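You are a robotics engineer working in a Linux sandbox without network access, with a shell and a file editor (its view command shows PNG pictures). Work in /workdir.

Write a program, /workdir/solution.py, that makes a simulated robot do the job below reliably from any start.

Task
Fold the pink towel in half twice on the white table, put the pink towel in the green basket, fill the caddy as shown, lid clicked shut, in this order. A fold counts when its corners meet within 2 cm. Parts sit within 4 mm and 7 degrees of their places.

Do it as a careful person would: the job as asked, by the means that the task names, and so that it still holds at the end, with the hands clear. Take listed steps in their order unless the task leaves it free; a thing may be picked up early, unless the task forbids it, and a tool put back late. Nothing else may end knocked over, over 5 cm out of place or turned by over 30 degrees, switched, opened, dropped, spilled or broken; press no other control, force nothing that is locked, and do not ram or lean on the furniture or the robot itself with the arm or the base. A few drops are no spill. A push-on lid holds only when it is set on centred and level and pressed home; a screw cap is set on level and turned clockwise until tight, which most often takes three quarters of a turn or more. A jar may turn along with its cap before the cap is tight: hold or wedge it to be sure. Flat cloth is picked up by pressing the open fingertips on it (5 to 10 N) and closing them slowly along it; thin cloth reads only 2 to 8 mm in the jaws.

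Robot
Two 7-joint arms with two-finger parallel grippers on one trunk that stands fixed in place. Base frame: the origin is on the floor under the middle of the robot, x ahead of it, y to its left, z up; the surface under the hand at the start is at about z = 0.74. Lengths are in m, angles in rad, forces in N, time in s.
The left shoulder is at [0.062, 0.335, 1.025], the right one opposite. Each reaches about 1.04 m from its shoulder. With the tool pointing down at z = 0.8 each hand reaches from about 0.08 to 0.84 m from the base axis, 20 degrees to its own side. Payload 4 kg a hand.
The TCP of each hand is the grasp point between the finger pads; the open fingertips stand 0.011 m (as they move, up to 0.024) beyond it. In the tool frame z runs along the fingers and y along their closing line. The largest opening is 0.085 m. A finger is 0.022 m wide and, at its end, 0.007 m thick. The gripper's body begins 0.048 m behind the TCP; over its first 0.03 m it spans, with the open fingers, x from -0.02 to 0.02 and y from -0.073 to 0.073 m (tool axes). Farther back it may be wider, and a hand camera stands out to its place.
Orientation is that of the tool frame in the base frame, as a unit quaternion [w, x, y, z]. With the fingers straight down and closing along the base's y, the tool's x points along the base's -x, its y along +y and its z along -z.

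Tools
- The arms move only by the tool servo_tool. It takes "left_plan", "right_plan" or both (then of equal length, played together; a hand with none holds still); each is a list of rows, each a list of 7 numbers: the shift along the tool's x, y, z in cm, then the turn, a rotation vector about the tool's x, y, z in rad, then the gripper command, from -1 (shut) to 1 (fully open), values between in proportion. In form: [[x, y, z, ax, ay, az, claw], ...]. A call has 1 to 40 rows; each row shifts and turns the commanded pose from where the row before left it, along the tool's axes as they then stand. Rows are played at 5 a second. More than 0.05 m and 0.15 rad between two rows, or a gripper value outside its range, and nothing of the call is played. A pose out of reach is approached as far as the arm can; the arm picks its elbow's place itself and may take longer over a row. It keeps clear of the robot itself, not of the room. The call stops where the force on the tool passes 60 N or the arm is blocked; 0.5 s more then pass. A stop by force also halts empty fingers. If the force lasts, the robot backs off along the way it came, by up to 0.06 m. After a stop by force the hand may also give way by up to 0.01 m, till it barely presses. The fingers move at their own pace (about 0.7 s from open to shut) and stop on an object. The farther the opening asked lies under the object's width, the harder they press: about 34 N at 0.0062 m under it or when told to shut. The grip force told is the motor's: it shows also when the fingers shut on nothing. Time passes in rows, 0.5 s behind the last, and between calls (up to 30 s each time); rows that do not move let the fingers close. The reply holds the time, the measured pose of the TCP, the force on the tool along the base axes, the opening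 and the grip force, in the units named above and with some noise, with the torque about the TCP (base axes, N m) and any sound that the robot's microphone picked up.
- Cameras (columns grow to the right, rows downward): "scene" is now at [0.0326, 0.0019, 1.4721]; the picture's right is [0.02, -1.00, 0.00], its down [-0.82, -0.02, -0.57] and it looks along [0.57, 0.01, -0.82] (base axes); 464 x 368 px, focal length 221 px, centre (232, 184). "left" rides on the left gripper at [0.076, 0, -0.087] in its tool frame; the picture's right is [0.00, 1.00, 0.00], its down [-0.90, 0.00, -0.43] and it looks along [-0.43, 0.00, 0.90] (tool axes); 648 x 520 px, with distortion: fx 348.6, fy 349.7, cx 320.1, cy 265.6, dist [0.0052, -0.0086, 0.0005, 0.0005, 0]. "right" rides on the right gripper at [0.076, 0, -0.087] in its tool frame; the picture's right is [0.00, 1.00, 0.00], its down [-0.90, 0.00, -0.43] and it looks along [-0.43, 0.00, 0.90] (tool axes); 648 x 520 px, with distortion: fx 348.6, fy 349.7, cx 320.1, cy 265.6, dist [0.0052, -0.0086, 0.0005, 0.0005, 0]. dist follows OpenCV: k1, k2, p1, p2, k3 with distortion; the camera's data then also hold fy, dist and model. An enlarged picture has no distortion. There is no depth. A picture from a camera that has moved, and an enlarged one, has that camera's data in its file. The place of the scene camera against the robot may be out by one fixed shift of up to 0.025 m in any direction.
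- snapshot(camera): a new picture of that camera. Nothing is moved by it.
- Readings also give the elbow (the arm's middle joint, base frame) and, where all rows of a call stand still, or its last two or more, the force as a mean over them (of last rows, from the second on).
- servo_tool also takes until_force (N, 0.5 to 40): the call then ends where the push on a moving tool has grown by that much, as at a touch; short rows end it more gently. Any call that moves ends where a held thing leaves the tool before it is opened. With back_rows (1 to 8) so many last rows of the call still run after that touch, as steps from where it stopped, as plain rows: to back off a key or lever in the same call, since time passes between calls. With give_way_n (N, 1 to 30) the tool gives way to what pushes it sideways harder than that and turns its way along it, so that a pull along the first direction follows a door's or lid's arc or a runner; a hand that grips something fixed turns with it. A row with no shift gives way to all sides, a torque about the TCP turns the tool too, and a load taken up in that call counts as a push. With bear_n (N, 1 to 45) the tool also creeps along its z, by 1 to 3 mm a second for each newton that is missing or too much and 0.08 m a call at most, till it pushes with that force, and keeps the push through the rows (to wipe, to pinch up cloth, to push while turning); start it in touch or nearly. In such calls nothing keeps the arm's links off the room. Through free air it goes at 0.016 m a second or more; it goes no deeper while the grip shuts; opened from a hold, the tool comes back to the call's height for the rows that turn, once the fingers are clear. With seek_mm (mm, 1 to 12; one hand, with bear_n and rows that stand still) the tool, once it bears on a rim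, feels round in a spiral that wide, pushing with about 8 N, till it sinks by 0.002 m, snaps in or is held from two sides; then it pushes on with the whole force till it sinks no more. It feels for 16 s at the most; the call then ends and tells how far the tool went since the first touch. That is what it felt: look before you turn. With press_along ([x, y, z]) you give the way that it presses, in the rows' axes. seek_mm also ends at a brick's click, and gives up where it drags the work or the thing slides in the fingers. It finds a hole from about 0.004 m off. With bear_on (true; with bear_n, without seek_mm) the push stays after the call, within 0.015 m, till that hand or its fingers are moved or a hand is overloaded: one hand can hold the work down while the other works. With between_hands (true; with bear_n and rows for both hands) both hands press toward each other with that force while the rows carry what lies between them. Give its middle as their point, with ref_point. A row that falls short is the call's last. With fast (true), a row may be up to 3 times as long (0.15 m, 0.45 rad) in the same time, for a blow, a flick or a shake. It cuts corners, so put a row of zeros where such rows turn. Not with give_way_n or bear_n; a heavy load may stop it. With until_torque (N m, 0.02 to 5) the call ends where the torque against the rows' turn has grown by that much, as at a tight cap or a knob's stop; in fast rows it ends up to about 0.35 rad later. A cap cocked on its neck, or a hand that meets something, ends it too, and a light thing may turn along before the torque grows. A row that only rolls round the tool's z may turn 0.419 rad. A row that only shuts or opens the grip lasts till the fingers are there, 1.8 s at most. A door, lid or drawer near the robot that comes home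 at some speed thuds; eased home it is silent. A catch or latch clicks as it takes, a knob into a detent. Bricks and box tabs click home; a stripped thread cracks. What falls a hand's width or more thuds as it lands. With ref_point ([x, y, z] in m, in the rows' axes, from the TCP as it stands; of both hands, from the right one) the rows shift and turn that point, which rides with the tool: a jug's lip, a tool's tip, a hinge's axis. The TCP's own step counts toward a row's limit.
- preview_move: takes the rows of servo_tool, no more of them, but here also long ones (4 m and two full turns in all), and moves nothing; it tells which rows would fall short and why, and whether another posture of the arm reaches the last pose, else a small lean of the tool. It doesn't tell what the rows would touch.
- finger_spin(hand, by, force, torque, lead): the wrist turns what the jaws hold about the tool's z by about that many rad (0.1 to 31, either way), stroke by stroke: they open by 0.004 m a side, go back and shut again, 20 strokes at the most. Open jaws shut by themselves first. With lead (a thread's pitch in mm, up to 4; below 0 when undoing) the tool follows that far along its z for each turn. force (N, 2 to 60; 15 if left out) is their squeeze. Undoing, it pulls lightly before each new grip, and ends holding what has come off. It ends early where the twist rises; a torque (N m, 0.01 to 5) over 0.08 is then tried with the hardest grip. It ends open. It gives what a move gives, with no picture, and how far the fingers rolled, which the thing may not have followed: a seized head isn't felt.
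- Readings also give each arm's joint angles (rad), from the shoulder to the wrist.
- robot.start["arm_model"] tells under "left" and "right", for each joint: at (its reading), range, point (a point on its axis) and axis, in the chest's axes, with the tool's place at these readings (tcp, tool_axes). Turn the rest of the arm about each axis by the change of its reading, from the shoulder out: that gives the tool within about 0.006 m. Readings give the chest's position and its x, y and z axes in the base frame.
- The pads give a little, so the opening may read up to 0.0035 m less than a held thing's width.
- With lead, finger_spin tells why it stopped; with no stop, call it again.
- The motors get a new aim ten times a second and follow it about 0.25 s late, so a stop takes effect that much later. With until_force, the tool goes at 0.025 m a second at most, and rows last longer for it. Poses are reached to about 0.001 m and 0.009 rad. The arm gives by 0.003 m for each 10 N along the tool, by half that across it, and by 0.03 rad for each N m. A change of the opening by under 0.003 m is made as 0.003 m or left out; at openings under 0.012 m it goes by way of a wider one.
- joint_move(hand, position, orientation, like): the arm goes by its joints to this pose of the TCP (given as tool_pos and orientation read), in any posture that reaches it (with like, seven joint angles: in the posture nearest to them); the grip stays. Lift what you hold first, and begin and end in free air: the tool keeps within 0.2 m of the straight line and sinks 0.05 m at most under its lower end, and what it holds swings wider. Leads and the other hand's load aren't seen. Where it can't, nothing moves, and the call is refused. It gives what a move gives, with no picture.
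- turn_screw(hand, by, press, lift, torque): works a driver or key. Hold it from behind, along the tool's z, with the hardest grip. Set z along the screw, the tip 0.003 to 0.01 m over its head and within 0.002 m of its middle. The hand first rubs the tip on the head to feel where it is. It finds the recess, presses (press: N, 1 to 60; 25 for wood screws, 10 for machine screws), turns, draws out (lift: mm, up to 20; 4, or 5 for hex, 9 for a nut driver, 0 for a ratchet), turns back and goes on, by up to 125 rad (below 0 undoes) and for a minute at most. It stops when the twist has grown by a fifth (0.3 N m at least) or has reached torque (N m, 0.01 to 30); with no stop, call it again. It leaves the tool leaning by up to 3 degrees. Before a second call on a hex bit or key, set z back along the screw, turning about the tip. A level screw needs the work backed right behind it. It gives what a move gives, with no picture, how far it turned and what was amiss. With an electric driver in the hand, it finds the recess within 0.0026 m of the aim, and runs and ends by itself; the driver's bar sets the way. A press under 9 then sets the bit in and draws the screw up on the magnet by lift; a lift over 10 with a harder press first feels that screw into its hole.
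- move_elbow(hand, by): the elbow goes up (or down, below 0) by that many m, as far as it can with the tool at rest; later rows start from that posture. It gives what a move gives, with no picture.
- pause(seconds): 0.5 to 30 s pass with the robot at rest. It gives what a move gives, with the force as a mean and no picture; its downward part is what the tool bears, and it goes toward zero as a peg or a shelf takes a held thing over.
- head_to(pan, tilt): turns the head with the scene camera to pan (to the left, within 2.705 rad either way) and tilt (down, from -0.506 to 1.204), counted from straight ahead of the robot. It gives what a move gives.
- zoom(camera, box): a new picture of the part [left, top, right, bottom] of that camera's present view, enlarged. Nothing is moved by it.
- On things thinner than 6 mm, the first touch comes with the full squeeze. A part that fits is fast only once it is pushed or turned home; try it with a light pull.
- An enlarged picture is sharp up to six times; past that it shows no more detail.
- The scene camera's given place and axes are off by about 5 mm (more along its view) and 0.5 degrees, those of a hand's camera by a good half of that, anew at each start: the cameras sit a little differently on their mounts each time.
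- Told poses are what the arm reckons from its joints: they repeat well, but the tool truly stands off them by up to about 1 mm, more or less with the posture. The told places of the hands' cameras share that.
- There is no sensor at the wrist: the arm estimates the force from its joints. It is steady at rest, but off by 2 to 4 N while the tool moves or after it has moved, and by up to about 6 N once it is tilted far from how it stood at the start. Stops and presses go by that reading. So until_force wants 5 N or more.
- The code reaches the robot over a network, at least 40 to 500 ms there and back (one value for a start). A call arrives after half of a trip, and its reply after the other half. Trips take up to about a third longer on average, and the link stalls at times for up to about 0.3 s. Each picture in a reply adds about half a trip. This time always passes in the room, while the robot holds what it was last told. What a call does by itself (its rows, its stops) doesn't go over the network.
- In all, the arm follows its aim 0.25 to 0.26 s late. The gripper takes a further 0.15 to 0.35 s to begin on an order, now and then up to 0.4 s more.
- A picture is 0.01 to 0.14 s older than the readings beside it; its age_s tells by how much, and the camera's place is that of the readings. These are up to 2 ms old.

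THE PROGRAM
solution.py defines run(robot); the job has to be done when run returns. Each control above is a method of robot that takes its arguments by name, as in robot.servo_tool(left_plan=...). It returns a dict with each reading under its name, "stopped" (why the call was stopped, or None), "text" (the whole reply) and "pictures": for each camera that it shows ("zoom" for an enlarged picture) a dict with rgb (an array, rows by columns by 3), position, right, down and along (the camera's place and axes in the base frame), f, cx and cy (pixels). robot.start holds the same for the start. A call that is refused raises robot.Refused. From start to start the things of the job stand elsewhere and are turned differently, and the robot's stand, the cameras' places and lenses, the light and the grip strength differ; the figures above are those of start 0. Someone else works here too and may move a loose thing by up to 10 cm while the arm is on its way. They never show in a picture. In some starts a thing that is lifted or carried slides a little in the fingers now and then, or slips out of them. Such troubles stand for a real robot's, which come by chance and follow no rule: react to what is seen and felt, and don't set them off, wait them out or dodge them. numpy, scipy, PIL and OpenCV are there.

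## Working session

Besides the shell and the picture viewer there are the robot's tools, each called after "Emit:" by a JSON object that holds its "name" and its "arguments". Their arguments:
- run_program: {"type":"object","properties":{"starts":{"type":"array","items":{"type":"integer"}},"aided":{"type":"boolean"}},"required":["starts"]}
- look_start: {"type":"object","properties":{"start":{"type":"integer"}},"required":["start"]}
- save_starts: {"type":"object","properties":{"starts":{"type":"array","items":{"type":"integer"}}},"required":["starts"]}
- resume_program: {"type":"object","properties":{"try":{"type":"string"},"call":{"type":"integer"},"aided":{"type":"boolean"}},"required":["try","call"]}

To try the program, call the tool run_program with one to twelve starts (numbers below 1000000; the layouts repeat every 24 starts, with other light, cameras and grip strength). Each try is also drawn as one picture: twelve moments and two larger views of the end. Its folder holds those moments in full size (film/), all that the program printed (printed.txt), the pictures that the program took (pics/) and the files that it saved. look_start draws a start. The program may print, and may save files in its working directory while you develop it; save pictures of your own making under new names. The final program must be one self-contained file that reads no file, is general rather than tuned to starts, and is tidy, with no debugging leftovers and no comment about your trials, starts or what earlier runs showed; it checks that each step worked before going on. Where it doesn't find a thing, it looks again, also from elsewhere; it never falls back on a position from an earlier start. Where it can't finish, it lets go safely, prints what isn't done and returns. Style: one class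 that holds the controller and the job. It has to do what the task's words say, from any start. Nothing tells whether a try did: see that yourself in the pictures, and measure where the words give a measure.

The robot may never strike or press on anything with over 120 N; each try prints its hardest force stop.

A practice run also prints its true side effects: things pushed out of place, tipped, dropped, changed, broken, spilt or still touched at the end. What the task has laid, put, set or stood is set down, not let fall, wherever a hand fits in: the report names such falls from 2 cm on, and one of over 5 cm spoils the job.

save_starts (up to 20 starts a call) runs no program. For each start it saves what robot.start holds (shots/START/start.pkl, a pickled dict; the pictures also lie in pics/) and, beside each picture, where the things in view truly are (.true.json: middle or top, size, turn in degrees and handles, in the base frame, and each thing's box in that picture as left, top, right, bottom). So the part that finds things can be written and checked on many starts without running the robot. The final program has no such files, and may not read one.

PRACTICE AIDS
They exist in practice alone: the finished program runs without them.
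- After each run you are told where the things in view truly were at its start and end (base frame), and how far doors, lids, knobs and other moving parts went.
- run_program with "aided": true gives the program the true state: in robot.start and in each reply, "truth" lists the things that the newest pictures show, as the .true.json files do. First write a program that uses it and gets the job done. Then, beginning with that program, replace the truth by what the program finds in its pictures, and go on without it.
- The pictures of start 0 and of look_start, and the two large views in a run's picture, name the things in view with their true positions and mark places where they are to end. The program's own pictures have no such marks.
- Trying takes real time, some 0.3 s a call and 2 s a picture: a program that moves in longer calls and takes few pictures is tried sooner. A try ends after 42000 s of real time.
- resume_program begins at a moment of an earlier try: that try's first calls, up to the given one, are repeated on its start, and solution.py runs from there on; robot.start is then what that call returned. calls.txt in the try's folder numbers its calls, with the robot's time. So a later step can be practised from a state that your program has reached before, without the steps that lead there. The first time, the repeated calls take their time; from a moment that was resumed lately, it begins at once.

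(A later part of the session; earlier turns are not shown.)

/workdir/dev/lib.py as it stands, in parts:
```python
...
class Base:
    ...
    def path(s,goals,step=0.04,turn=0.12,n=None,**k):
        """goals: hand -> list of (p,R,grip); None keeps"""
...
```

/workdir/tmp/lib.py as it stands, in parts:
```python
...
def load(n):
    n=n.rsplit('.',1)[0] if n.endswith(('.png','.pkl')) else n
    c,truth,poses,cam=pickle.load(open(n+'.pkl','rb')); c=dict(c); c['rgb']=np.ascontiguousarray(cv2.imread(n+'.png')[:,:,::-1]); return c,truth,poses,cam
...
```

```bash
cd /workdir && cat src/c_motion.py src/d_look.py
```

```text
def room(place, axes, opening, points):
    """How far a gripper that comes straight down to a pose stays from points."""
    x, y, z = ((points - place) @ axes).T
    inner, tip = opening / 2, fingertip(opening)
    tiers = [(-0.0115, 0.0115, inner + 0.0145, tip), (-0.014, 0.014, inner + 0.03, tip - 0.04),
             (-0.02, 0.02, inner + 0.04, -0.048), (-0.04, 0.1, 0.04, -0.07), (-0.07, 0.09, 0.05, -0.12)]
    return min(np.maximum.reduce([back - x, x - front, np.abs(y) - side, z - end]).min()
               for back, front, side, end in tiers)


class Job:
    """The controller of both arms and the job that they do. A step that didn't work raises RuntimeError."""

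    def __init__(self, robot):
        self.robot = robot
        self.state = dict(robot.start)
        self.opening = {hand: FULL_OPENING for hand in HANDS}
        self.shoulder = {hand: np.array([0.06, 0.33 * SIDE[hand], self.state["chest position"][2]]) for hand in HANDS}
        self.mount = {hand: np.zeros(6) for hand in HANDS}
        self.scene = prepared(robot.start["pictures"]["scene"])
        self.scene_shift = np.zeros(2)
        self.basket = self.basket_home = self.tray = self.caddy = self.lane = self.caddy_spot = None
        self.loose, self.filled = {}, []
        self.facing = {hand: 0.0 for hand in HANDS}

    # ------------------------------------------------------------------ motion

    def call(self, name, **arguments):
        reply = getattr(self.robot, name)(**arguments)
        self.state.update(reply)
        return reply

    def pose(self, hand):
        w, x, y, z = self.state[hand + "_orientation"]
        return np.array(self.state[hand + "_tool_pos"]), Rotation.from_quat([x, y, z, w]).as_matrix()

    def gap(self, hand):
        return self.state[hand + "_opening"]

    def tips(self, hand):
        return placed(self.pose(hand), [0, 0, fingertip(self.gap(hand))])

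    def posture(self, hand, place, axes):
        """The joint angles that come nearest to a pose with the elbow up, and how far it is out of reach."""
        wrist = place - WRIST_TO_TCP * axes[:, 2] - self.shoulder[hand]
        span, outward = np.linalg.norm(wrist), unit(wrist[:2])
        bend = math.acos(np.clip((span ** 2 - UPPER_ARM ** 2 - FOREARM ** 2) / (2 * UPPER_ARM * FOREARM), -1, 1))
        lift = math.acos(wrist[2] / span) - math.atan2(FOREARM * math.sin(bend), UPPER_ARM + FOREARM * math.cos(bend))
        forearm = at(outward * math.sin(lift + bend), math.cos(lift + bend))
        yaw, lean = yaw_and_lean(axes)
        angles = [-SIDE[hand] * heading(wrist), lift, 0.0, bend, 0.0, math.pi - lift - bend - lean @ outward,
                  -SIDE[hand] * wrap(yaw - heading(wrist))]
        return angles, max(span - WRIST_SPAN[1], WRIST_SPAN[0] - span,
                           0.2 * (math.acos(forearm @ axes[:, 2]) - WRIST_BEND))

    def roll(self, hand, place, axes):
        """How far the last joint is from the middle of its range in a pose."""
        return -SIDE[hand] * self.posture(hand, place, axes)[0][6]

    def reaching(self, hand, tips, yaw, lean=(0.0, 0.0), opening=0.0, along=None):
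        """A waypoint with the fingertips at a place, leant no more than the arm needs to get there."""
        along = unit((tips - self.shoulder[hand])[:2]) if along is None else along
        options = []
        for extra in sorted(np.arange(-0.8, 0.81, 0.025), key=abs):
            axes = tool_axes(yaw, lean + extra * along)
            place = tips - fingertip(opening) * axes[:, 2]
            options.append((self.posture(hand, place, axes)[1], (place, axes, opening)))
            if options[-1][0] <= 0:
                break
        return min(options, key=lambda option: option[0])[1]

    def leg(self, hand, start, goal, roll):
        """Poses between two poses, as a function of 0..1, turning the way that the wrist allows."""
        (yaw0, lean0), (yaw1, lean1) = yaw_and_lean(start[1]), yaw_and_lean(goal[1])
        swing = wrap(yaw1 - yaw0)
        end_roll = roll + swing + wrap(self.roll(hand, *goal) - self.roll(hand, *start) - swing)
        if abs(end_roll) > math.pi and abs(swing) > 0.5:
            swing -= math.copysign(2 * math.pi, end_roll)
            end_roll = wrap(end_roll)

        def between(s):
            return (start[0] + s * (goal[0] - start[0]), tool_axes(yaw0 + s * swing, lean0 + s * (lean1 - lean0)))

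        return between, math.hypot(swing, np.linalg.norm(lean1 - lean0)), end_roll

    def follow(self, paths, step=0.04, rest=0, **options):
        """Leads the hands through their waypoints (place, axes, opening; None keeps a value); tells of a stop."""
        plans = {hand: [] for hand in paths}
        now = {hand: (*self.pose(hand), self.opening[hand]) for hand in paths}
        roll = {hand: -SIDE[hand] * self.state[hand + "_joint angles"][6] for hand in paths}
        for waypoints in zip(*paths.values()):
            legs, count = {}, 1
            for hand, waypoint in zip(paths, waypoints):
                goal = [old if new is None else new for old, new in zip(now[hand], waypoint)]
                between, angle, roll[hand] = self.leg(hand, now[hand][:2], goal[:2], roll[hand])
                count = max(count, math.ceil(np.linalg.norm(goal[0] - now[hand][0]) / step), math.ceil(angle / 0.14))
                legs[hand] = between, now[hand][2], goal[2]
                now[hand] = goal
            for hand, (between, first, last) in legs.items():
                for i in range(count):
                    (place, axes), (next_place, next_axes) = between(i / count), between((i + 1) / count)
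                    plans[hand].append([*(100 * axes.T @ (next_place - place)), *turn_vector(axes.T @ next_axes),
                                        claw(first + (last - first) * (i + 1) / count)])
        for plan in plans.values():
            plan += [[0.0] * 6 + plan[-1][6:]] * rest
        for first in range(0, len(next(iter(plans.values()))), 40):
            part = {hand: np.array(plan[first:first + 40]).tolist() for hand, plan in plans.items()}
            reply = self.call("servo_tool", **{hand + "_plan": plan for hand, plan in part.items()}, **options)
            for hand, plan in part.items():
                self.opening[hand] = (plan[-1][6] + 1) / 2 * FULL_OPENING
            short = any(np.linalg.norm(self.pose(hand)[0] - now[hand][0]) > 0.008 for hand in paths)
            if reply["stopped"] or "out of reach" in reply["text"]:
                break
        if "left" in paths:
            self.tuck_elbow("left")
        return reply["stopped"] or ("a hand fell short" if short else None)

    def tuck_elbow(self, hand):
        """Brings an elbow that has wandered outward back up."""
        wrist = placed(self.pose(hand), [0, 0, -WRIST_TO_TCP]) - self.shoulder[hand]
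        elbow = np.array(self.state[hand + "_elbow"]) - self.shoulder[hand]
        if SIDE[hand] * elbow[:2] @ across(unit(wrist[:2])) > 0.04 and SIDE[hand] * elbow[1] > 0.01:
            self.call("move_elbow", hand=hand, by=0.05)

    def move(self, hand, place=None, axes=None, opening=None, **options):
        return self.follow({hand: [(place, axes, opening)]}, **options)

    def shift(self, hand, by, **options):
        return self.move(hand, self.pose(hand)[0] + by, **options)

    def rise(self, *hands):
        """Takes the hands straight up to the height at which they travel."""
        if any(self.tips(hand)[2] < TRAVEL_Z - 0.02 for hand in hands):
            self.follow({hand: [self.reaching(hand, at(self.tips(hand), max(self.tips(hand)[2], TRAVEL_Z)),
                                              *yaw_and_lean(self.pose(hand)[1]), self.opening[hand])]
                         for hand in hands}, step=0.048)

    def swing(self, hand, place, axes, opening=None):
        """Takes an empty hand up and by its joints over a pose, which also puts its elbow up."""
        self.rise(hand)
        tips = place + fingertip(self.opening[hand]) * axes[:, 2]
        place, axes, _ = self.reaching(hand, at(tips, max(tips[2], TRAVEL_Z)), *yaw_and_lean(axes), self.opening[hand])
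        x, y, z, w = Rotation.from_matrix(axes).as_quat()
        try:
            self.call("joint_move", hand=hand, position=place.tolist(), orientation=[float(v) for v in (w, x, y, z)],
                      like=[float(v) for v in self.posture(hand, place, axes)[0]])
        except self.robot.Refused:
            self.move(hand, place, axes)
        if opening is not None and abs(opening - self.opening[hand]) > 0.001:
            self.move(hand, opening=opening)

    def park(self, *hands):
        """Takes empty hands out of the scene camera's view of the table's middle."""
        self.rise(*hands)
        for hand in hands:
            aside = -0.33 if hand == "right" else 0.3 if self.basket is None else np.clip(self.basket[0][1], 0.25, 0.5)
            if np.linalg.norm(self.pose(hand)[0] - [0.38, aside, 1.08]) > 0.02:
                self.swing(hand, np.array([0.38, aside, 1.08]), tool_axes(0))

    # ------------------------------------------------------------------ looking

    def picture(self, hand):
        """A new picture of a hand's camera, in which the fingers count as hiding."""
        picture = prepared(remounted(self.call("snapshot", camera=hand)["pictures"][hand], self.mount[hand]))
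        return hidden(picture, [placed(self.pose(hand), body) for body in fingers(self.gap(hand))], 5)

    def look(self, hand, target, distance, yaw, pitch=0.25):
        """A picture of a place from above, which shows it just over the fingers."""
        axes = tool_axes(yaw, pitch * way(yaw))
        tips = target - axes @ (CAMERA_PLACE + distance * np.array([-0.3, 0, 0.954]) - [0, 0, fingertip(FULL_OPENING)])
        place, axes, opening = self.reaching(hand, tips, yaw, pitch * way(yaw), FULL_OPENING)
        self.swing(hand, place, axes, opening)
        if np.linalg.norm(place - self.pose(hand)[0]) > 0.01:
            self.move(hand, place, axes)
        return self.picture(hand)

    def turn_head(self, target):
        sight = at(target, TABLE_Z) - self.scene["position"]
        self.call("head_to", pan=heading(sight), tilt=min(math.atan2(-sight[2], np.linalg.norm(sight[:2])), 1.2))
        self.scene = prepared(self.call("snapshot", camera="scene")["pictures"]["scene"])

    def overview(self, middle, half):
        """An enlarged picture of the scene camera round a place on the table."""
        target = at(middle - self.scene_shift, TABLE_Z)
        size = np.array(self.scene["open"].shape[::-1])
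        reach = size * min(self.scene["f"] * half / np.linalg.norm(target - self.scene["position"]) / size[1], 0.5)
        centre = np.clip(project(self.scene, [target])[0], reach, size - reach)
        zoom = self.call("zoom", camera="scene", box=[*map(float, centre - reach), *map(float, centre + reach)])
        picture = prepared(zoom["pictures"]["zoom"])
        return {**picture, "position": picture["position"] + at(self.scene_shift, 0)}

    def sight(self, colour, middle, half, least):
        """About where the largest patch of a colour lies; the head turns further till it sees one."""
        for aside in (0.0, 0.3, -0.3):
            self.turn_head(middle + [0, aside])
            found = patches(self.scene, colour, middle, half, TABLE_Z + 0.02, 0.003)
            if found and area(found[0][0]) > least:
                return bounding_box(found[0][0])[0]
        raise RuntimeError(f"nothing {colour} is to be seen on the table")

    def find_basket(self, near):
        """Notes the middle, size and yaw of the basket's rim."""
        for yaw in (0.0, -0.7, 0.7, 0.0):
            found = patches(self.look("left", at(near, RIM_Z), 0.4, yaw), "green", near, 0.3, RIM_Z, 0.002)
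            if found:
                near, size, _ = self.basket = bounding_box(found[0][0])
                if size.min() > 0.19 and found[0][1].mean() > 0.8:
                    return
        raise RuntimeError("the green basket is not to be found")

    def find_parts(self, keys, near, half):
        """Notes where parts stand near a place, looking from more sides while one is missing."""
        pictures, missing = [], list(keys)
        for yaws in ((0.0, 1.2), (-1.2,), (0.6,)):
            pictures += [self.look("right", at(near, TRAY_Z + 0.03), 0.4, yaw) for yaw in yaws]
            for key in list(missing):
                pose, belief = find_part(PARTS[key], pictures, near, half)
                if belief > 0.25:
                    self.loose[key] = pose
                    missing.remove(key)
            if not missing:
                break
        return missing

    def survey(self):
        """Finds the basket, the tray and the parts, and the lane between them in which the towel is folded."""
        self.park(*HANDS)
        near = self.sight("green", np.array([0.5, 0.25]), (0.3, 0.6), 0.01)
        dish = self.sight("blue", near - [0.04, 0.6], (0.15, 0.4), 0.002)
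        self.find_basket(near)
        self.basket_home = self.basket[0]
        if "dish" in self.find_parts(PARTS, dish + [0.095, -0.02], (0.17, 0.24)):
            raise RuntimeError("the soap dish is not to be found")
        yaw = wrap(heading(self.loose["dish"][1][:, 0]) + math.pi / 2, math.pi) - math.pi / 2
        self.tray = standing(placed(standing(self.loose["dish"][0], 0, yaw), at(-DISH_ON_TRAY, 0)), TABLE_Z, yaw)
        self.mark_lane()
        self.caddy_spot = np.array([max(self.lane.front + 0.06, 0.4), self.tray[0][1] - 0.34])
        self.turn_head(self.lane.middle)

    def mark_lane(self):
        middle, size, yaw = self.basket
        rim = placed(standing(middle, 0, yaw), block((-size[0] / 2, size[0] / 2), [-size[1] / 2], [0]))
        edge = placed(self.tray, block([-TRAY[0] / 2], (-TRAY[1] / 2, TRAY[1] / 6), [0]))
        left, right = rim[:, 1].min(), edge[:, 1].max()
        front = max(middle[0] - size[0] / 2, 0.29)
        self.lane = SimpleNamespace(left=left, right=right, front=front,
                                    middle=np.array([front + 0.15, max(left - 0.17, (left + right) / 2)]))
```

```bash
cd /workdir && cat src/e_towel.py; cat dev/dbg.py dev/build.sh
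```

```text
    # ------------------------------------------------------------------ the towel

    def in_lane(self, ahead, aside=0.0):
        return np.array([self.lane.front + ahead, self.lane.middle[1] + aside])

    def see_towel(self, z=CLOTH_Z):
        """The towel's outline and corners in the scene camera's view; it looks further afield if need be."""
        for half in (0.26, 0.5):
            outline, corners = towel_in(self.overview(self.lane.middle, half), self.lane.middle, half + 0.06, z)
            if outline is not None and area(outline) > 0.008:
                return outline, corners
        raise RuntimeError("the towel is not to be seen")

    def cloth_pose(self, hand, tips, inward, lean=0.15):
        """A waypoint of a hand that holds a corner, from which the cloth runs towards the heading inward."""
        return self.reaching(hand, tips, inward + self.facing[hand], lean * way(inward))

    def edge_poses(self, middle, z, span, inward=0.0, splay=(math.pi / 4,) * 2):
        """Waypoints of both hands with an edge between them, from which the cloth runs towards the heading inward."""
        return {hand: self.cloth_pose(hand, at(middle + SIDE[hand] * span / 2 * across(way(inward)), z),
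                                      inward - SIDE[hand] * angle) for hand, angle in zip(HANDS, splay)}

    def carry(self, waypoints, step=0.035):
        """Leads the hands that hold the towel through waypoints, each given by hand, and checks their hold."""
        stop = self.follow({hand: [waypoint[hand] for waypoint in waypoints] for hand in waypoints[0]}, step)
        if any(self.gap(hand) < HELD_GAP for hand in waypoints[0]):
            raise RuntimeError("the towel slipped")
        if stop and "left the tool" not in stop:
            raise RuntimeError(f"the towel could not be carried: {stop}")
        if stop:
            self.carry(waypoints[-1:], step)

    def let_go(self, *hands):
        self.follow({hand: [(self.pose(hand)[0] + 0.002 * UP, None, max(0.04, self.gap(hand) + 0.03))]
                     for hand in hands}, rest=2)
        self.follow({hand: [(self.pose(hand)[0] + 0.06 * UP, None, None)] for hand in hands}, step=0.025)

    def astride(self, hand, corner, grab, height):
        """A waypoint with the open fingers on both sides of a corner, and where their tips are to meet the table."""
        lean = grab.leans[hand] * corner.inward
        yaw = heading(corner.inward) + self.facing[hand]
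        axes = self.reaching(hand, at(corner.tip + grab.bite * corner.inward, TABLE_Z), yaw, lean, grab.width,
                             corner.inward)[1]
        tilt = axes[:2, 2] @ corner.inward
        tips = at(corner.tip + (grab.bite + 0.03 * max(tilt, 0)) * corner.inward, grab.depth + 0.011 * abs(tilt))
        if height:
            return self.reaching(hand, tips + height * UP, *yaw_and_lean(axes), grab.width)
        return tips - fingertip(grab.width) * axes[:, 2], axes, grab.width

    def seen_anew(self, hand, corner, z):
        """The corner as the hand's own camera shows it."""
        def unlike(other):
            return np.linalg.norm(other.tip - corner.tip) + 0.05 * np.linalg.norm(other.inward - corner.inward)

        found = towel_in(self.picture(hand), corner.tip, 0.17, z)[1]
        if not found or min(map(unlike, found)) > 0.13:
            raise RuntimeError("the towel's corner is gone")
        return min(found, key=unlike)

    def gather(self, hands, width):
        """Shuts the fingers slowly along the table; two hands draw together by what they gather of their edge."""
        starts = {hand: self.pose(hand) for hand in hands}
        openings = [*np.arange(width - 0.005, 0.011, -0.005), 0.0, 0.0, 0.0]
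        paths = {hand: [] for hand in hands}
        for hand, (place, axes) in starts.items():
            closer = 0.008 * unit((starts[OTHER[hand]][0] - place) * [1, 1, 0]) if len(hands) == 2 else np.zeros(3)
            for lagging, opening in zip([width, width] + openings, openings):
                back = (fingertip(lagging) - fingertip(width)) * axes[:, 2] + 1e-4 * len(paths[hand]) * axes[:, 0]
                paths[hand].append((place - back + closer * (1 - opening / width), None, opening))
        self.follow(paths, rest=2)

    def take_corners(self, corners, grab, look=True):
        """Takes a corner of the towel in each of the given hands; gives the corners as the hands saw them."""
        for hand, corner in corners.items():
            place, axes, _ = self.astride(hand, corner, grab, 0.09)
            apart = 0.06 * unit(corner.tip - corners[OTHER[hand]].tip) if len(corners) == 2 else np.zeros(2)
            self.swing(hand, place + at(apart, 0), axes)
        for _ in range(3):
            for _ in range(3):
                self.follow({hand: [self.astride(hand, corner, grab, 0.09)] for hand, corner in corners.items()})
                before = corners
                corners = {hand: self.seen_anew(hand, corner, grab.level) if look else corner
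                           for hand, corner in before.items()}
                if all(np.linalg.norm(corners[hand].tip - before[hand].tip) < 0.03 for hand in corners):
                    break
            self.follow({hand: [self.astride(hand, corner, grab, 0.035)] for hand, corner in corners.items()})
            self.follow({hand: [self.astride(hand, corner, grab, 0)] for hand, corner in corners.items()},
                        step=0.005, until_force=14)
            self.gather(list(corners), grab.width)
            if all(HELD_GAP < self.gap(hand) < 0.03 for hand in corners):
                return corners
            self.let_go(*corners)
            grab = SimpleNamespace(**{**vars(grab), "bite": grab.bite + 0.004, "width": min(grab.width + 0.008, 0.084)})
        raise RuntimeError("the towel's corner could not be gripped")

    def lift_towel(self, hint=None):
        """Hangs the towel from the left hand, by a flat corner if it has one; gives how far from the tip it holds."""
        self.park(*HANDS)
        outline, corners = self.see_towel()

        def doubt(corner):
            nearness = corner.tip[0] - self.lane.front if hint is None else 5 * np.linalg.norm(corner.tip - hint)
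            return corner.flaw / 0.0005 + abs(corner.angle - math.pi / 2) / 0.3 + nearness / 0.15

        corner = min(corners, key=doubt, default=None)
        grab = SimpleNamespace(**vars(GRABS["first"]))
        if corner is None or doubt(corner) > 6:
            return self.lift_anywhere(outline)
        yaw = heading(corner.inward)
        self.facing["left"] = math.pi * (abs(self.roll("left", at(corner.tip, 0.8), tool_axes(yaw))) > math.pi / 2)
        while grab.bite < 0.05 and (corner.tip + grab.bite * corner.inward)[1] < self.lane.right + 0.02:
            grab.bite += 0.005
        seen = self.take_corners({"left": corner}, grab)["left"]
        if np.linalg.norm(seen.tip - corner.tip) < 0.04:
            self.scene_shift += seen.tip - corner.tip
        self.hang_aside(heading(seen.inward), outline.mean(0))
        return grab.bite

    def lift_anywhere(self, outline):
        """Hangs the towel from the left hand by its top layer, so that all folds drop out."""
        spot = SimpleNamespace(tip=outline.mean(0), inward=way(-math.pi / 2))
        self.facing["left"] = 0.0
        self.take_corners({"left": spot}, GRABS["top"], look=False)
        self.hang_aside(-math.pi / 2, spot.tip)

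    def hang_aside(self, inward, middle):
        tips = self.tips("left")
        self.carry([{"left": self.cloth_pose("left", place, angle, 0.0)} for place, angle in (
            (at(tips[:2] + 0.3 * (middle - tips[:2]), 0.87), inward), (at(middle, 1.08), inward),
            (at(self.in_lane(0.08, 0.05), 1.19), -math.pi / 2), (at(self.in_lane(0.08, 0.22), 1.19), -math.pi / 2))],
            0.045)

    def trail_tip(self):
        """Drags the hanging towel over the table, so that its lowest corner trails; gives that corner."""
        self.park("right")
        self.carry([{"left": self.cloth_pose("left", at(self.in_lane(0.12, aside), z), -math.pi / 2, 0.0)}
                    for aside, z in ((-0.08, 1.18), (-0.07, 1.14), (0.25, 0.93))], 0.04)
        outline, corners = self.see_towel()
        hand = self.tips("left")[:2]
        end = outline[np.argmax(np.linalg.norm(outline - hand, axis=1))]
        return min([SimpleNamespace(tip=end + 0.02 * unit(hand - end), inward=unit(hand - end)), *corners],
                   key=lambda corner: np.linalg.norm(corner.tip - end))

    def spread_out(self, bite):
        """From the towel hanging by one corner to the towel lying open, with a short edge towards the robot."""
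        self.facing["right"] = 0.0
        self.take_corners({"right": self.trail_tip()}, GRABS["single"])
        span = np.linalg.norm(TOWEL) - bite - 0.02
        self.carry([self.edge_poses(self.in_lane(ahead, span / 2 - 0.15), z, share * span, splay=(math.pi / 2,) * 2)
                    for ahead, z, share in ((0.11, 0.88, 0.82), (0.08, 0.99, 0.9), (-0.01, 0.975, 1), (0.01, 0.94, 1),
                                            (0.24, 0.8, 1), (0.26, 0.79, 1))])

        def misfit(corner):
            left, right = (np.linalg.norm(self.tips(hand)[:2] - corner.tip) for hand in HANDS)
            return abs(right - TOWEL[1] + 0.025) + abs(left - TOWEL[0] + bite + 0.015)

        corner = min(self.see_towel()[1], key=misfit, default=None)
        if corner is None or misfit(corner) > 0.07:
            raise RuntimeError("the towel did not open into a triangle")
        self.let_go("left")
        self.facing["left"] = 0.0
        self.take_corners({"left": corner}, GRABS["single"])
        self.hang_and_lay(TOWEL[1] - 0.04, (math.pi / 4, 0.45 * math.pi))
        self.carry([self.edge_poses(self.in_lane(0.3), 0.79, TOWEL[1] - 0.04, splay=(math.pi / 4, 0.45 * math.pi))])
        self.let_go(*HANDS)

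    def hang_and_lay(self, span, splay=(math.pi / 4,) * 2):
        """Lifts the towel by the short edge between the hands and lays it down, away from the robot."""
        left, right = (self.tips(hand)[:2] for hand in HANDS)
        middle, inward = (left + right) / 2, heading(left - right) - math.pi / 2
        start = min(np.linalg.norm(left - right), span)
        self.carry([self.edge_poses(middle + 0.02 * way(inward), 0.83, start, inward, splay),
                    self.edge_poses((middle + self.in_lane(0.15)) / 2, 0.96, start, inward / 2, splay)]
                   + [self.edge_poses(self.in_lane(ahead), z, span, 0.0, splay)
                      for ahead, z in ((0.12, 1.09), (-0.025, 1.095), (-0.01, 1.055), (0.285, 0.835))])

    def near_corners(self):
        """The two corners of the short edge that lies towards the robot, by hand."""
        corners = self.see_towel()[1]
        found = {}
        for hand in HANDS:
            square = [corner for corner in corners if abs(corner.angle - math.pi / 2) < 0.35
                      and corner.inward @ way(-SIDE[hand] * math.pi / 4) > 0.8]
            found[hand] = min(square, key=lambda corner: corner.tip[0], default=None)
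        if None in found.values() or abs(np.linalg.norm(found["left"].tip - found["right"].tip) - TOWEL[1]) > 0.02:
            raise RuntimeError("the towel's near edge does not lie flat")
        return found

    def first_fold(self):
        """Lifts the open towel by its near corners, lays it down again and folds these onto the other two."""
        self.rise(*HANDS)
        corners = self.near_corners()
        self.facing = {hand: 0.0 for hand in HANDS}
        seen = self.take_corners(corners, GRABS["single"])
        error = np.mean([seen[hand].tip - corners[hand].tip for hand in HANDS], 0)
        if np.linalg.norm(error) < 0.03:
            self.scene_shift += error
        span = np.linalg.norm(self.tips("left") - self.tips("right"))
        self.hang_and_lay(span)
        for path in (((0.16, 0.85), (0.08, 0.816)), ((FOLD_INSET + 0.015, 0.77), (FOLD_INSET, 0.755))):
            left, right = (corner.tip for corner in self.near_corners().values())
            inward = heading(left - right) - math.pi / 2
            self.carry([self.edge_poses((left + right) / 2 + ahead * way(inward), z, span, inward)
                        for ahead, z in path], 0.025)
        self.let_go(*HANDS)

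    def folded_shape(self, size, z):
        """The middle, size and yaw of the folded towel, which must be a rectangle of about that size."""
        self.park(*HANDS)
        outline, corners = self.see_towel(z)
        box = bounding_box(outline)
        if np.abs(box[1] - size).max() > 0.025 or area(outline) < 0.85 * box[1].prod():
            raise RuntimeError("the fold is not even")
        return box, corners

    def box_corner(self, box, ahead, aside):
        middle, size, yaw = box
        swing = turn([0, 0, yaw])[:2, :2]
        return SimpleNamespace(tip=middle + swing @ (size / 2 * [ahead, aside]), inward=-swing @ unit([ahead, aside]))

    def second_fold(self):
        """Turns the right half of the once folded towel over onto its left half."""
        box, _ = self.folded_shape(TOWEL * [0.5, 1], CLOTH_Z + 0.004)
        self.facing = {"left": math.pi, "right": 0.0}
        self.take_corners({"left": self.box_corner(box, 1, -1), "right": self.box_corner(box, -1, -1)}, GRABS["double"])
        starts = {hand: (self.tips(hand), *yaw_and_lean(self.pose(hand)[1])) for hand in HANDS}
        over, end = across(way(box[2])), box[1][1] - SPRING_LENGTH
        self.carry([{hand: self.reaching(hand, tips + at(along * over, up), yaw, lean)
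                     for hand, (tips, yaw, lean) in starts.items()}
                    for along, up in ((0.012, 0.04), (0.05, 0.075), (0.1, 0.08), (end - 0.04, 0.055),
                                      (end - 0.015, 0.036), (end, 0.032))], 0.02)
        self.follow({hand: [(self.pose(hand)[0] + 0.002 * UP, None, 0.045)] for hand in HANDS}, rest=2)
        self.follow({hand: [self.reaching(hand, self.tips(hand) + at(along * over, up), *starts[hand][1:], 0.045)
                            for along, up in ((0.02, 0.015), (0.03, 0.07))] for hand in HANDS}, step=0.015)

    def fold_towel(self):
        hint, bite = None, self.lift_towel()
        self.move_caddy()
        for attempt in range(4):
            try:
                if attempt:
                    bite = self.lift_anywhere(self.see_towel()[0])
                if bite is None:
                    hint = self.trail_tip().tip
                    self.let_go("left")
                    bite = self.lift_towel(hint) or 0.05
                self.spread_out(bite)
                self.first_fold()
                self.second_fold()
                return self.folded_shape(TOWEL / 2 + [0, 0.01], CLOTH_Z + 0.01)[0]
            except RuntimeError as setback:
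                print("Starting again with the towel:", setback)
                self.let_go(*HANDS)
                self.park(*HANDS)
        raise RuntimeError("the towel is not folded")

    def put_in_basket(self, box):
        """Carries the folded towel by its four corners and lays it into the basket."""
        self.find_basket(self.basket[0])
        middle, _, yaw = self.basket
        self.facing["left"] = 0.0
        corner = self.take_corners({"left": self.box_corner(box, -1, 1)}, GRABS["stack"])["left"]
        tips, inward = self.tips("left")[:2], yaw - math.pi / 4
        end = placed(standing(middle, 0, yaw), [-0.065, 0.05, 0])[:2]
        self.carry([{"left": self.cloth_pose("left", at(place, z), angle, 0.3)} for place, z, angle in (
            (tips + 0.02 * corner.inward, 0.8, heading(corner.inward)), (tips + 0.07 * corner.inward, 0.98, inward),
            (end + 0.17 * way(inward), 0.98, inward), (end + 0.16 * way(inward), 0.93, inward),
            (end + 0.03 * way(inward), 0.8, inward), (end, 0.757, inward))], 0.028)
        self.let_go("left")


import os, time, pickle
class Dev(Job):
    def __init__(s,robot):
        s.t0=time.time(); s.calls=0; s.logf=open('log.txt','w'); super().__init__(robot)
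        for h in HANDS:
            if s.state[h+'_opening']<0.083: s.opening[h]=0. if s.state[h+'_gripper_force']>3 else s.state[h+'_opening']
    def log(s,*a):
        np.set_printoptions(precision=4,suppress=True,linewidth=200)
        print('[%d %.0fs r%.0f]'%(s.calls,s.state['time'],time.time()-s.t0),*a,file=s.logf,flush=True)
    def call(s,name,**k):
        s.calls+=1; q0={h:list(s.state[h+'_joint angles']) for h in HANDS}; r=super().call(name,**k)
        if name not in ('snapshot','zoom'):
            with open('moves.pkl','ab') as f: pickle.dump((s.calls,name,k,q0,{a:b for a,b in r.items() if a not in ('pictures','truth')}),f)
        extra=[l for l in r['text'].split('\n') if not l.startswith(('left_','right_','chest','head','time','taken','left joints allow','right joints allow','stops so far','hardest press')) and 'cx and cy' not in l]
        if extra: s.log('  >',name,[e[:170] for e in extra])
        return r
    def show(s,tag,*hands):
        r=s.state
        for h in hands or HANDS: s.log(tag,h[0],r[h+'_tool_pos'],'F',r[h+'_force'],'gap',r[h+'_opening'],r[h+'_gripper_force'],'elb',np.round(r[h+'_elbow'],2),'q7',r[h+'_joint angles'][6])
    def T(s,name):
        for t in s.state['truth']:
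            if t['name']==name and ('centre' in t or 'table' in name): return t
    def pic(s,tag,cam,box=None):
        p=s.call('snapshot',camera=cam)['pictures'][cam] if box is None else s.call('zoom',camera=cam,box=[float(b) for b in box])['pictures']['zoom']
        os.makedirs('my',exist_ok=True); n='my/%03d_%s'%(s.calls,tag)
        cv2.imwrite(n+'.png',p['rgb'][:,:,::-1]); pickle.dump(({k:v for k,v in p.items() if k!='rgb'},s.state.get('truth'),{h:s.pose(h) for h in HANDS},cam),open(n+'.pkl','wb'))
        return p
    def szoom(s,tag,P,half=0.25):
        c=s.robot.start['pictures']['scene']; d=np.asarray(P)-c['position']; z=d@c['along']
        u,v=c['cx']+c['f']*(d@c['right'])/z,c['cy']+c['f']*(d@c['down'])/z; w=c['f']*half/z
        return s.pic(tag,'scene',[max(u-w,0),max(v-w*.79,0),min(u+w,464),min(v+w*.79,368)])
def variant():
    import fcntl
    for i in range(100):
        try:
            os.mkdir('/tmp/variant_%s_%d'%(TAG,i)); return i
        except FileExistsError: pass
#!/bin/bash
cd /workdir; if [ $# -gt 0 ]; then (cat src/[a-y]*_*.py dev/dbg.py; echo "TAG='$(date +%s)'"; cat "$@") > solution.py; else cat src/*.py > solution.py; fi; python3 -m py_compile solution.py
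```

```bash
cd /workdir && cat dev/f1.py; cat tmp/lib.py; cat tmp/t3.py; cat tmp/truth.py; python3 - <<'E'
import json
t=json.load(open('shots/0/pics/000_scene.true.json')) if __import__('os').path.exists('shots/0/pics/000_scene.true.json') else None
import glob
print(glob.glob('shots/0/pics/*'))
print(json.dumps(t)[:3500])
E
```

```text
def tipz(w): return 0.011+(math.sqrt(0.05714**2-(w/2-0.0049)**2)-0.04304)*0.92
PARTS=[('dish','blue soap dish',(-0.0717,0),0.056,0.010,0.076),('soap','yellow soap',(-0.0717,0),0.04,0.017,0.06),('lid','soap dish lid',(-0.0717,0),0.056,0.006,0.076),
 ('mug','red tooth mug',(0.0092,0),0.056,0.062,0.08),('tube','toothpaste tube',(0.0642,0),0.008,0.098,0.04),('comb','wooden comb',(0.103,0.02),0.006,0.125,0.026),('brush','orange toothbrush',(0.1033,-0.018),0.013,0.15,0.035)]
class F(Dev):
    h='right'
    def look(s,tag,target,dist,yaw,pitch=0.44,cam=True):
        R=tool_axes(yaw,pitch*way(yaw)); along=R@np.array([-0.43,0,0.903]); p=np.array(target)-dist*along-R@CAMERA_PLACE
        s.move(s.h,p,R,step=0.048); s.pic(tag,s.h)
    def near(s,p,yaw,per=math.pi,pref=None):
        az=heading(at(p,0)-s.shoulder[s.h]) if pref is None else pref; return az+wrap(yaw-az,per)
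    def rel(s,name,tag):
        t=s.T(name); P,R=s.pose(s.h)
        if t: s.log('REL',name[-5:],tag,R.T@(t['centre']-P),'tilt',t['tilt'],'gap',s.gap(s.h))
    def TT(s,name):
        t=s.T(name)
        if t is None: s.pic('sc','scene'); t=s.T(name)
        return t
def run(robot):
    s=F(robot); h='right'
    s.swing('left',np.array([0.38,0.25,1.08]),tool_axes(0)); s.swing('right',np.array([0.4,-0.3,1.08]),tool_axes(0)); s.call('head_to',pan=-0.35,tilt=0.96); s.pic('all','scene')
    tr=np.array(s.T('grey toiletries tray')['centre']); c=s.T('wash caddy'); s.move(h,at(np.array(c['centre'])-[0.15,0,0],1.03))
    for tries in range(4):
        for k in range(2):
            s.pic('cad',h); c=s.TT('wash caddy'); cp=np.array(c['centre']); cy=math.radians(c['yaw']); az=heading(cp-s.shoulder[h]); y=s.near(cp,cy)
            for l in np.arange(0,0.6,0.05):
                R=tool_axes(y,l*way(y)*np.sign(way(y)@way(az)))
                if s.spare_reach(h,at(cp,0.88),R)>0: break
            s.move(h,at(cp,0.86),R)
        s.move(h,at(cp,0.759),step=0.03); s.move(h,opening=0,rest=2); s.show('caddy',h)
        Z=np.array([0.45,tr[1]-0.34]); R1=turn([0,0,-math.pi/2-cy])@R
        st=s.follow({h:[(at(cp,0.85),R,None),(at(cp-[0.12,0.03,0],1.02),R,None),(at(Z,1.02),R1,None),(at(Z,0.79),R1,None),(at(Z,0.759),R1,None)]})
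        if not st: break
        s.log('SLIP caddy'); s.show('slip',h); s.move(h,s.pose(h)[0]+0.08*UP,opening=0.085)
    s.move(h,opening=0.085); s.shift(h,0.27*UP); s.swing(h,at(Z,1.03),tool_axes(0))
    for yaw in (0,-1.57,1.57): s.look('caddy',at(Z,0.776),0.25,yaw,0.3)
    s.move(h,at(Z,1.05)); s.swing(h,at(tr-[0.05,0,0],1.08),tool_axes(0))
    s.look('tray',at(tr,0.744),0.42,0,0.2); s.look('tray',at(tr+[0.03,0,0],0.78),0.36,1.2,0.3); s.szoom('trays',tr,0.25)
    todo=list(PARTS); fails=0
    while todo and fails<5:
        key,name,place,w,tip,wo=todo[0]
        s.pic('sc','scene'); t=s.TT(name); p=np.array(t['centre']); a=math.radians(t['yaw']); foot=t['foot_top_z'][0]; s.log('==',key,t)
        if t['tilt']>20: s.log('TIPPED'); todo.pop(0); continue
        s.move(h,at(s.pose(h)[0],1.02)); s.swing(h,at(p,1.02),tool_axes(0))
        if key=='brush': yaw=s.near(p,a+math.pi/2)
        elif key=='mug': yaw=0.3
        elif key in('dish','comb'): yaw=a+math.pi
        elif key=='soap': yaw=a+math.pi
        else: yaw=s.near(p,a)
        R=tool_axes(yaw); z=foot+tip+tipz(w)
        s.follow({h:[(at(s.pose(h)[0],1.02),None,None),(at(p,1.02),R,wo)]},step=0.048); s.pic(key+'_high',h)
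        t=s.TT(name); p=np.array(t['centre'])
        s.move(h,at(p,max(z+0.07,0.85))); s.pic(key+'_near',h); t=s.TT(name); p=np.array(t['centre'])
        s.move(h,at(p,z),step=0.02); s.show('at',h); s.move(h,opening=max(w-0.008,0),rest=2); s.show('shut',h); s.pic(key+'_shut',h)
        s.rel(name,'shut'); s.move(h,at(p,z+0.05),step=0.015); s.move(h,at(p,min(z+0.19,1.05))); s.show('up',h); s.pic(key+'_up',h); t=s.TT(name); s.rel(name,'up')
        if t is None or t['foot_top_z'][0]<0.8: s.log('SLIP',t); fails+=1; s.move(h,opening=0.085); continue
        cad=np.array([*Z]); ca=-math.pi/2; a=math.radians(t['yaw'])
        sw=0 if key=='mug' else wrap(ca-a,math.pi)
        if key=='mug': sw=math.pi/2-yaw
        R1=tool_axes(yaw+sw); q=cad+place[0]*way(ca)+place[1]*across(way(ca))
        s.move(h,at(q,s.pose(h)[0][2]),R1); s.move(h,at(q,0.84+z-foot)); s.pic(key+'_over',h); s.rel(name,'over'); t=s.TT(name)
        if t is None or t['foot_top_z'][0]<0.8: s.log('SLIP',t); fails+=1; s.move(h,opening=0.085); continue
        for k in range(2):
            c=s.TT('wash caddy'); t=s.TT(name)
            if t is None or t['foot_top_z'][0]<0.77: s.log('LOST'); s.pic('lost','scene'); return
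            ca=math.radians(c['yaw']); q=np.array(c['centre'][:2])+place[0]*way(ca)+place[1]*across(way(ca)); P,R=s.pose(h)
            rim={'soap':0.788,'lid':0.797}.get(key,0.776); sw=0 if key=='mug' else wrap(ca-math.radians(t['yaw']),math.pi)
            s.move(h,P+at(q-t['centre'][:2],rim+0.006-t['foot_top_z'][0]),turn([0,0,sw])@R); s.pic(key+'_hover',h)
        s.rel(name,'hover'); todo.pop(0)
        st=s.shift(h,-0.05*UP,step=0.002,until_force=7); s.show('down',h); s.pic(key+'_down',h); s.log(s.T(name))
        s.move(h,opening=min(w+0.016,0.085),rest=1); s.shift(h,0.06*UP,step=0.02); s.pic(key+'_rel',h); s.log(s.T(name),s.T('wash caddy'))
        if key=='lid':
            t=s.TT(name); s.move(h,opening=0.02); s.move(h,at(t['centre'],t['foot_top_z'][1]+0.024+0.004)); 
            s.shift(h,-0.025*UP,step=0.001,until_force=40); s.show('press',h); s.shift(h,0.06*UP); s.pic('pressed',h); s.log(s.T(name))
    s.shift(h,0.1*UP); s.move(h,at(Z+[0.0,0.3],1.05)); s.pic('end','scene'); s.szoom('end',at(Z,0.82),0.18)
    for P in PARTS: s.log(s.T(P[1]))
    s.log(s.T('wash caddy'))
import sys,glob,pickle,json,os
sys.path.insert(0,'/workdir/tmp')
src=''.join(open(f).read() for f in sorted(glob.glob('/workdir/src/[a-y]*_*.py')))
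exec(compile(src,'src','exec'))
np.set_printoptions(precision=4,suppress=True,linewidth=200)
def load(n):
    n=n.rsplit('.',1)[0] if n.endswith(('.png','.pkl')) else n
    c,truth,poses,cam=pickle.load(open(n+'.pkl','rb')); c=dict(c); c['rgb']=np.ascontiguousarray(cv2.imread(n+'.png')[:,:,::-1]); return c,truth,poses,cam
def TT(truth,name):
    for t in truth or []:
        if t['name']==name and ('centre' in t or 'table' in name): return t
def save(n,rgb): cv2.imwrite(n,np.ascontiguousarray(rgb[:,:,::-1]) if rgb.ndim==3 else rgb)
def mont(ims,cols,w=None):
    ims=[np.dstack([i]*3) if i.ndim==2 else i for i in ims]
    if w: ims=[cv2.resize(i,(w,int(i.shape[0]*w/i.shape[1])),interpolation=cv2.INTER_AREA) for i in ims]
    H=max(i.shape[0] for i in ims); W=max(i.shape[1] for i in ims); rows=-(-len(ims)//cols); o=np.zeros((rows*H,cols*W,3),np.uint8)
    for k,i in enumerate(ims): o[k//cols*H:k//cols*H+i.shape[0],k%cols*W:k%cols*W+i.shape[1]]=i
    return o
def label(im,t,y=14,c=(255,255,0)):
    im=np.ascontiguousarray(im); cv2.putText(im,str(t),(3,y),0,0.5,c,1,cv2.LINE_AA); return im
NAMES={'dish':'blue soap dish','soap':'yellow soap','lid':'soap dish lid','mug':'red tooth mug','tube':'toothpaste tube','comb':'wooden comb','brush':'orange toothbrush'}
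_mv={}
def gap_at(n,hand):
    d=n.split('/my/')[0]; k=int(n.split('/my/')[1].split('_')[0])
    if d not in _mv:
        L=[]; f=open(d+'/moves.pkl','rb')
        while True:
            try: L.append(pickle.load(f))
            except EOFError: break
        _mv[d]=L
    return [m for m in _mv[d] if m[0]<k][-1][4][hand+'_opening']
def view(n,mount=None):
    p,truth,poses,cam=load(n); p=prepared(p if mount is None else remounted(p,mount)); p['truth']=truth; p['poses']=poses; p['file']=n
    if cam!='scene': p['gap']=gap_at(n,cam); p=hidden(p,[placed(poses[cam],b) for b in fingers(p['gap'])],5)
    return p
def tpose(truth,key):
    t=TT(truth,NAMES.get(key,'wash caddy'))
    if t is None: return None
    P=standing(t['centre'],t['foot_top_z'][0],math.radians(t['yaw']))
    return (placed(P,[0,0.0025,0]),P[1]) if key=='brush' else P
def draw(p,items):
    im=p['rgb'].copy(); im[p['open']<0.5]=im[p['open']<0.5]//2+np.array([60,0,60],np.uint8)
    for key,pose in items:
        if pose is None: continue
        if key=='caddy':
            for u,v in project(p,placed(pose,CADDY_EDGES[0])): cv2.circle(im,(int(u*8),int(v*8)),6,(255,0,0),-1,cv2.LINE_AA,3)
        else:
            for pc in PARTS[key].pieces: cv2.polylines(im,[cv2.convexHull((project(p,placed(pose,pc))*8).astype(np.int32))],True,(0,255,255),1,cv2.LINE_AA,3)
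    return im
def yaw_of(pose): return heading(pose[1][:,0])
from lib import *
import time
ims=[]; M={}
for d in sorted(glob.glob('/workdir/runs/016_*'))+['/workdir/runs/015_start13']:
    V=[view(n) for n in sorted(glob.glob(d+'/my/*_caddy.png'))]; T=tpose(V[0]['truth'],'caddy'); t0=time.time()
    pose,share,count=find_caddy(V[:1],T[0]+[0.04,0.03,0],0.12); t1=time.time()
    P,m,sh,c=fitted(V,caddy_matches,(at(pose[0],TABLE_Z),pose[1]),(.005,.005,0,0,0,.05),mount_doubt=(.003,)*3+(.005,)*3); M[d]=m
    print(d[-7:],'find',(pose[0]-T[0])*1000,'%.2f %d %.1fs'%(share,count,t1-t0),'| cal',(P[0]-T[0]).round(4)*1000,'%.1f'%math.degrees(wrap(yaw_of(P)-yaw_of(T))),'mount',(m*1000).round(1),'%.2f %d'%(sh,c))
    ims.append(draw(remounted(V[1],m),[('caddy',P)]))
pickle.dump(M,open('/workdir/tmp/mounts.pkl','wb'))
save('/workdir/tmp/m.png',mont(ims[:6],3))
import json
def truth(i):
    d={}
    for c in ['scene','left','right']:
        for t in json.load(open(f'/workdir/shots/{i}/pics/000_{c}.true.json'))['things']:
            if 'centre' in t or 'table' in t['name']: d[t['name']]=t
    return d
['shots/0/pics/000_scene.png', 'shots/0/pics/000_left.json', 'shots/0/pics/000_left.png', 'shots/0/pics/000_scene.json', 'shots/0/pics/000_scene.true.json', 'shots/0/pics/000_right.true.json', 'shots/0/pics/000_right.png', 'shots/0/pics/000_left.true.json', 'shots/0/pics/000_right.json']
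{"time_s": 0.0, "things": [{"name": "pink towel", "centre": [0.487, -0.048, 0.757], "corners": [[0.418, 0.044, 0.744], [0.443, -0.177, 0.743], [0.621, -0.115, 0.744], [0.47, 0.061, 0.743]], "top_z": 0.801, "own_corners": [[0.515, -0.036, 0.743], [0.418, 0.044, 0.744], [0.443, -0.177, 0.743], [0.621, -0.115, 0.744]], "lies_open": 0.42, "box": [218, 165, 282, 215]}, {"name": "white table", "top": [0.73, -0.31, 0.74], "size": [1.58, 0.8], "yaw": -90.0}, {"name": "green basket", "top": [0.473, 0.22, 0.744], "size": [0.244, 0.214], "yaw": -94.0}, {"name": "wash caddy", "centre": [0.661, -0.01, 0.758], "size": [0.248, 0.078, 0.036], "yaw": -83.0, "tilt": 0, "foot_top_z": [0.74, 0.776], "box": [208, 144, 269, 167]}, {"name": "blue soap dish", "centre": [0.439, -0.246, 0.754], "size": [0.085, 0.056, 0.02], "yaw": -102.0, "tilt": 0, "foot_top_z": [0.744, 0.763], "box": [289, 193, 313, 212]}, {"name": "yellow soap", "centre": [0.416, -0.356, 0.757], "size": [0.068, 0.04, 0.027], "yaw": -102.0, "tilt": 0, "foot_top_z": [0.744, 0.771], "box": [323, 200, 345, 215]}, {"name": "red tooth mug", "centre": [0.657, -0.263, 0.788], "size": [0.057, 0.057, 0.088], "yaw": 134.0, "tilt": 0, "foot_top_z": [0.744, 0.832], "box": [291, 139, 310, 163]}, {"name": "toothpaste tube", "centre": [0.496, -0.453, 0.802], "size": [0.045, 0.03, 0.124], "yaw": -17.0, "tilt": 0, "foot_top_z": [0.74, 0.864], "box": [349, 168, 368, 195]}, {"name": "wooden comb", "centre": [0.559, -0.389, 0.819], "size": [0.028, 0.006, 0.15], "yaw": -102.0, "tilt": 1, "foot_top_z": [0.744, 0.894], "box": [330, 151, 352, 175]}, {"name": "orange toothbrush", "centre": [0.61, -0.415, 0.833], "size": [0.013, 0.018, 0.178], "yaw": -102.0, "tilt": 0, "foot_top_z": [0.744, 0.922]}, {"name": "soap dish lid", "centre": [0.532, -0.256, 0.755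], "size": [0.085, 0.056, 0.023], "yaw": -96.0, "tilt": 0, "foot_top_z": [0.744, 0.767], "box": [289, 173, 313, 189]}, {"name": "grey toiletries tray", "centre": [0.521, -0.319, 0.762], "size": [0.24, 0.3, 0.044], "yaw": -102.0, "tilt": 0, "foot_top_z": [0.74, 0.784], "box": [282, 152, 352, 226]}, {"name": "green basket", "centre": [0.473, 0.22, 0.76], "size": [0.25, 0.22, 0.04], "yaw": -94.0, "tilt": 0, "foot_top_z": [0.74, 0.78], "box": [133, 163, 213, 222]}, {"name": "wash caddy leaflet", "centre": [0.867, -0.018, 0.873], "size": [0.42, 0.193, 0.265], "yaw": -95.0, "tilt": 0, "foot_top_z": [0.74, 1.005], "box": [191, 62, 296, 143]}]}
```

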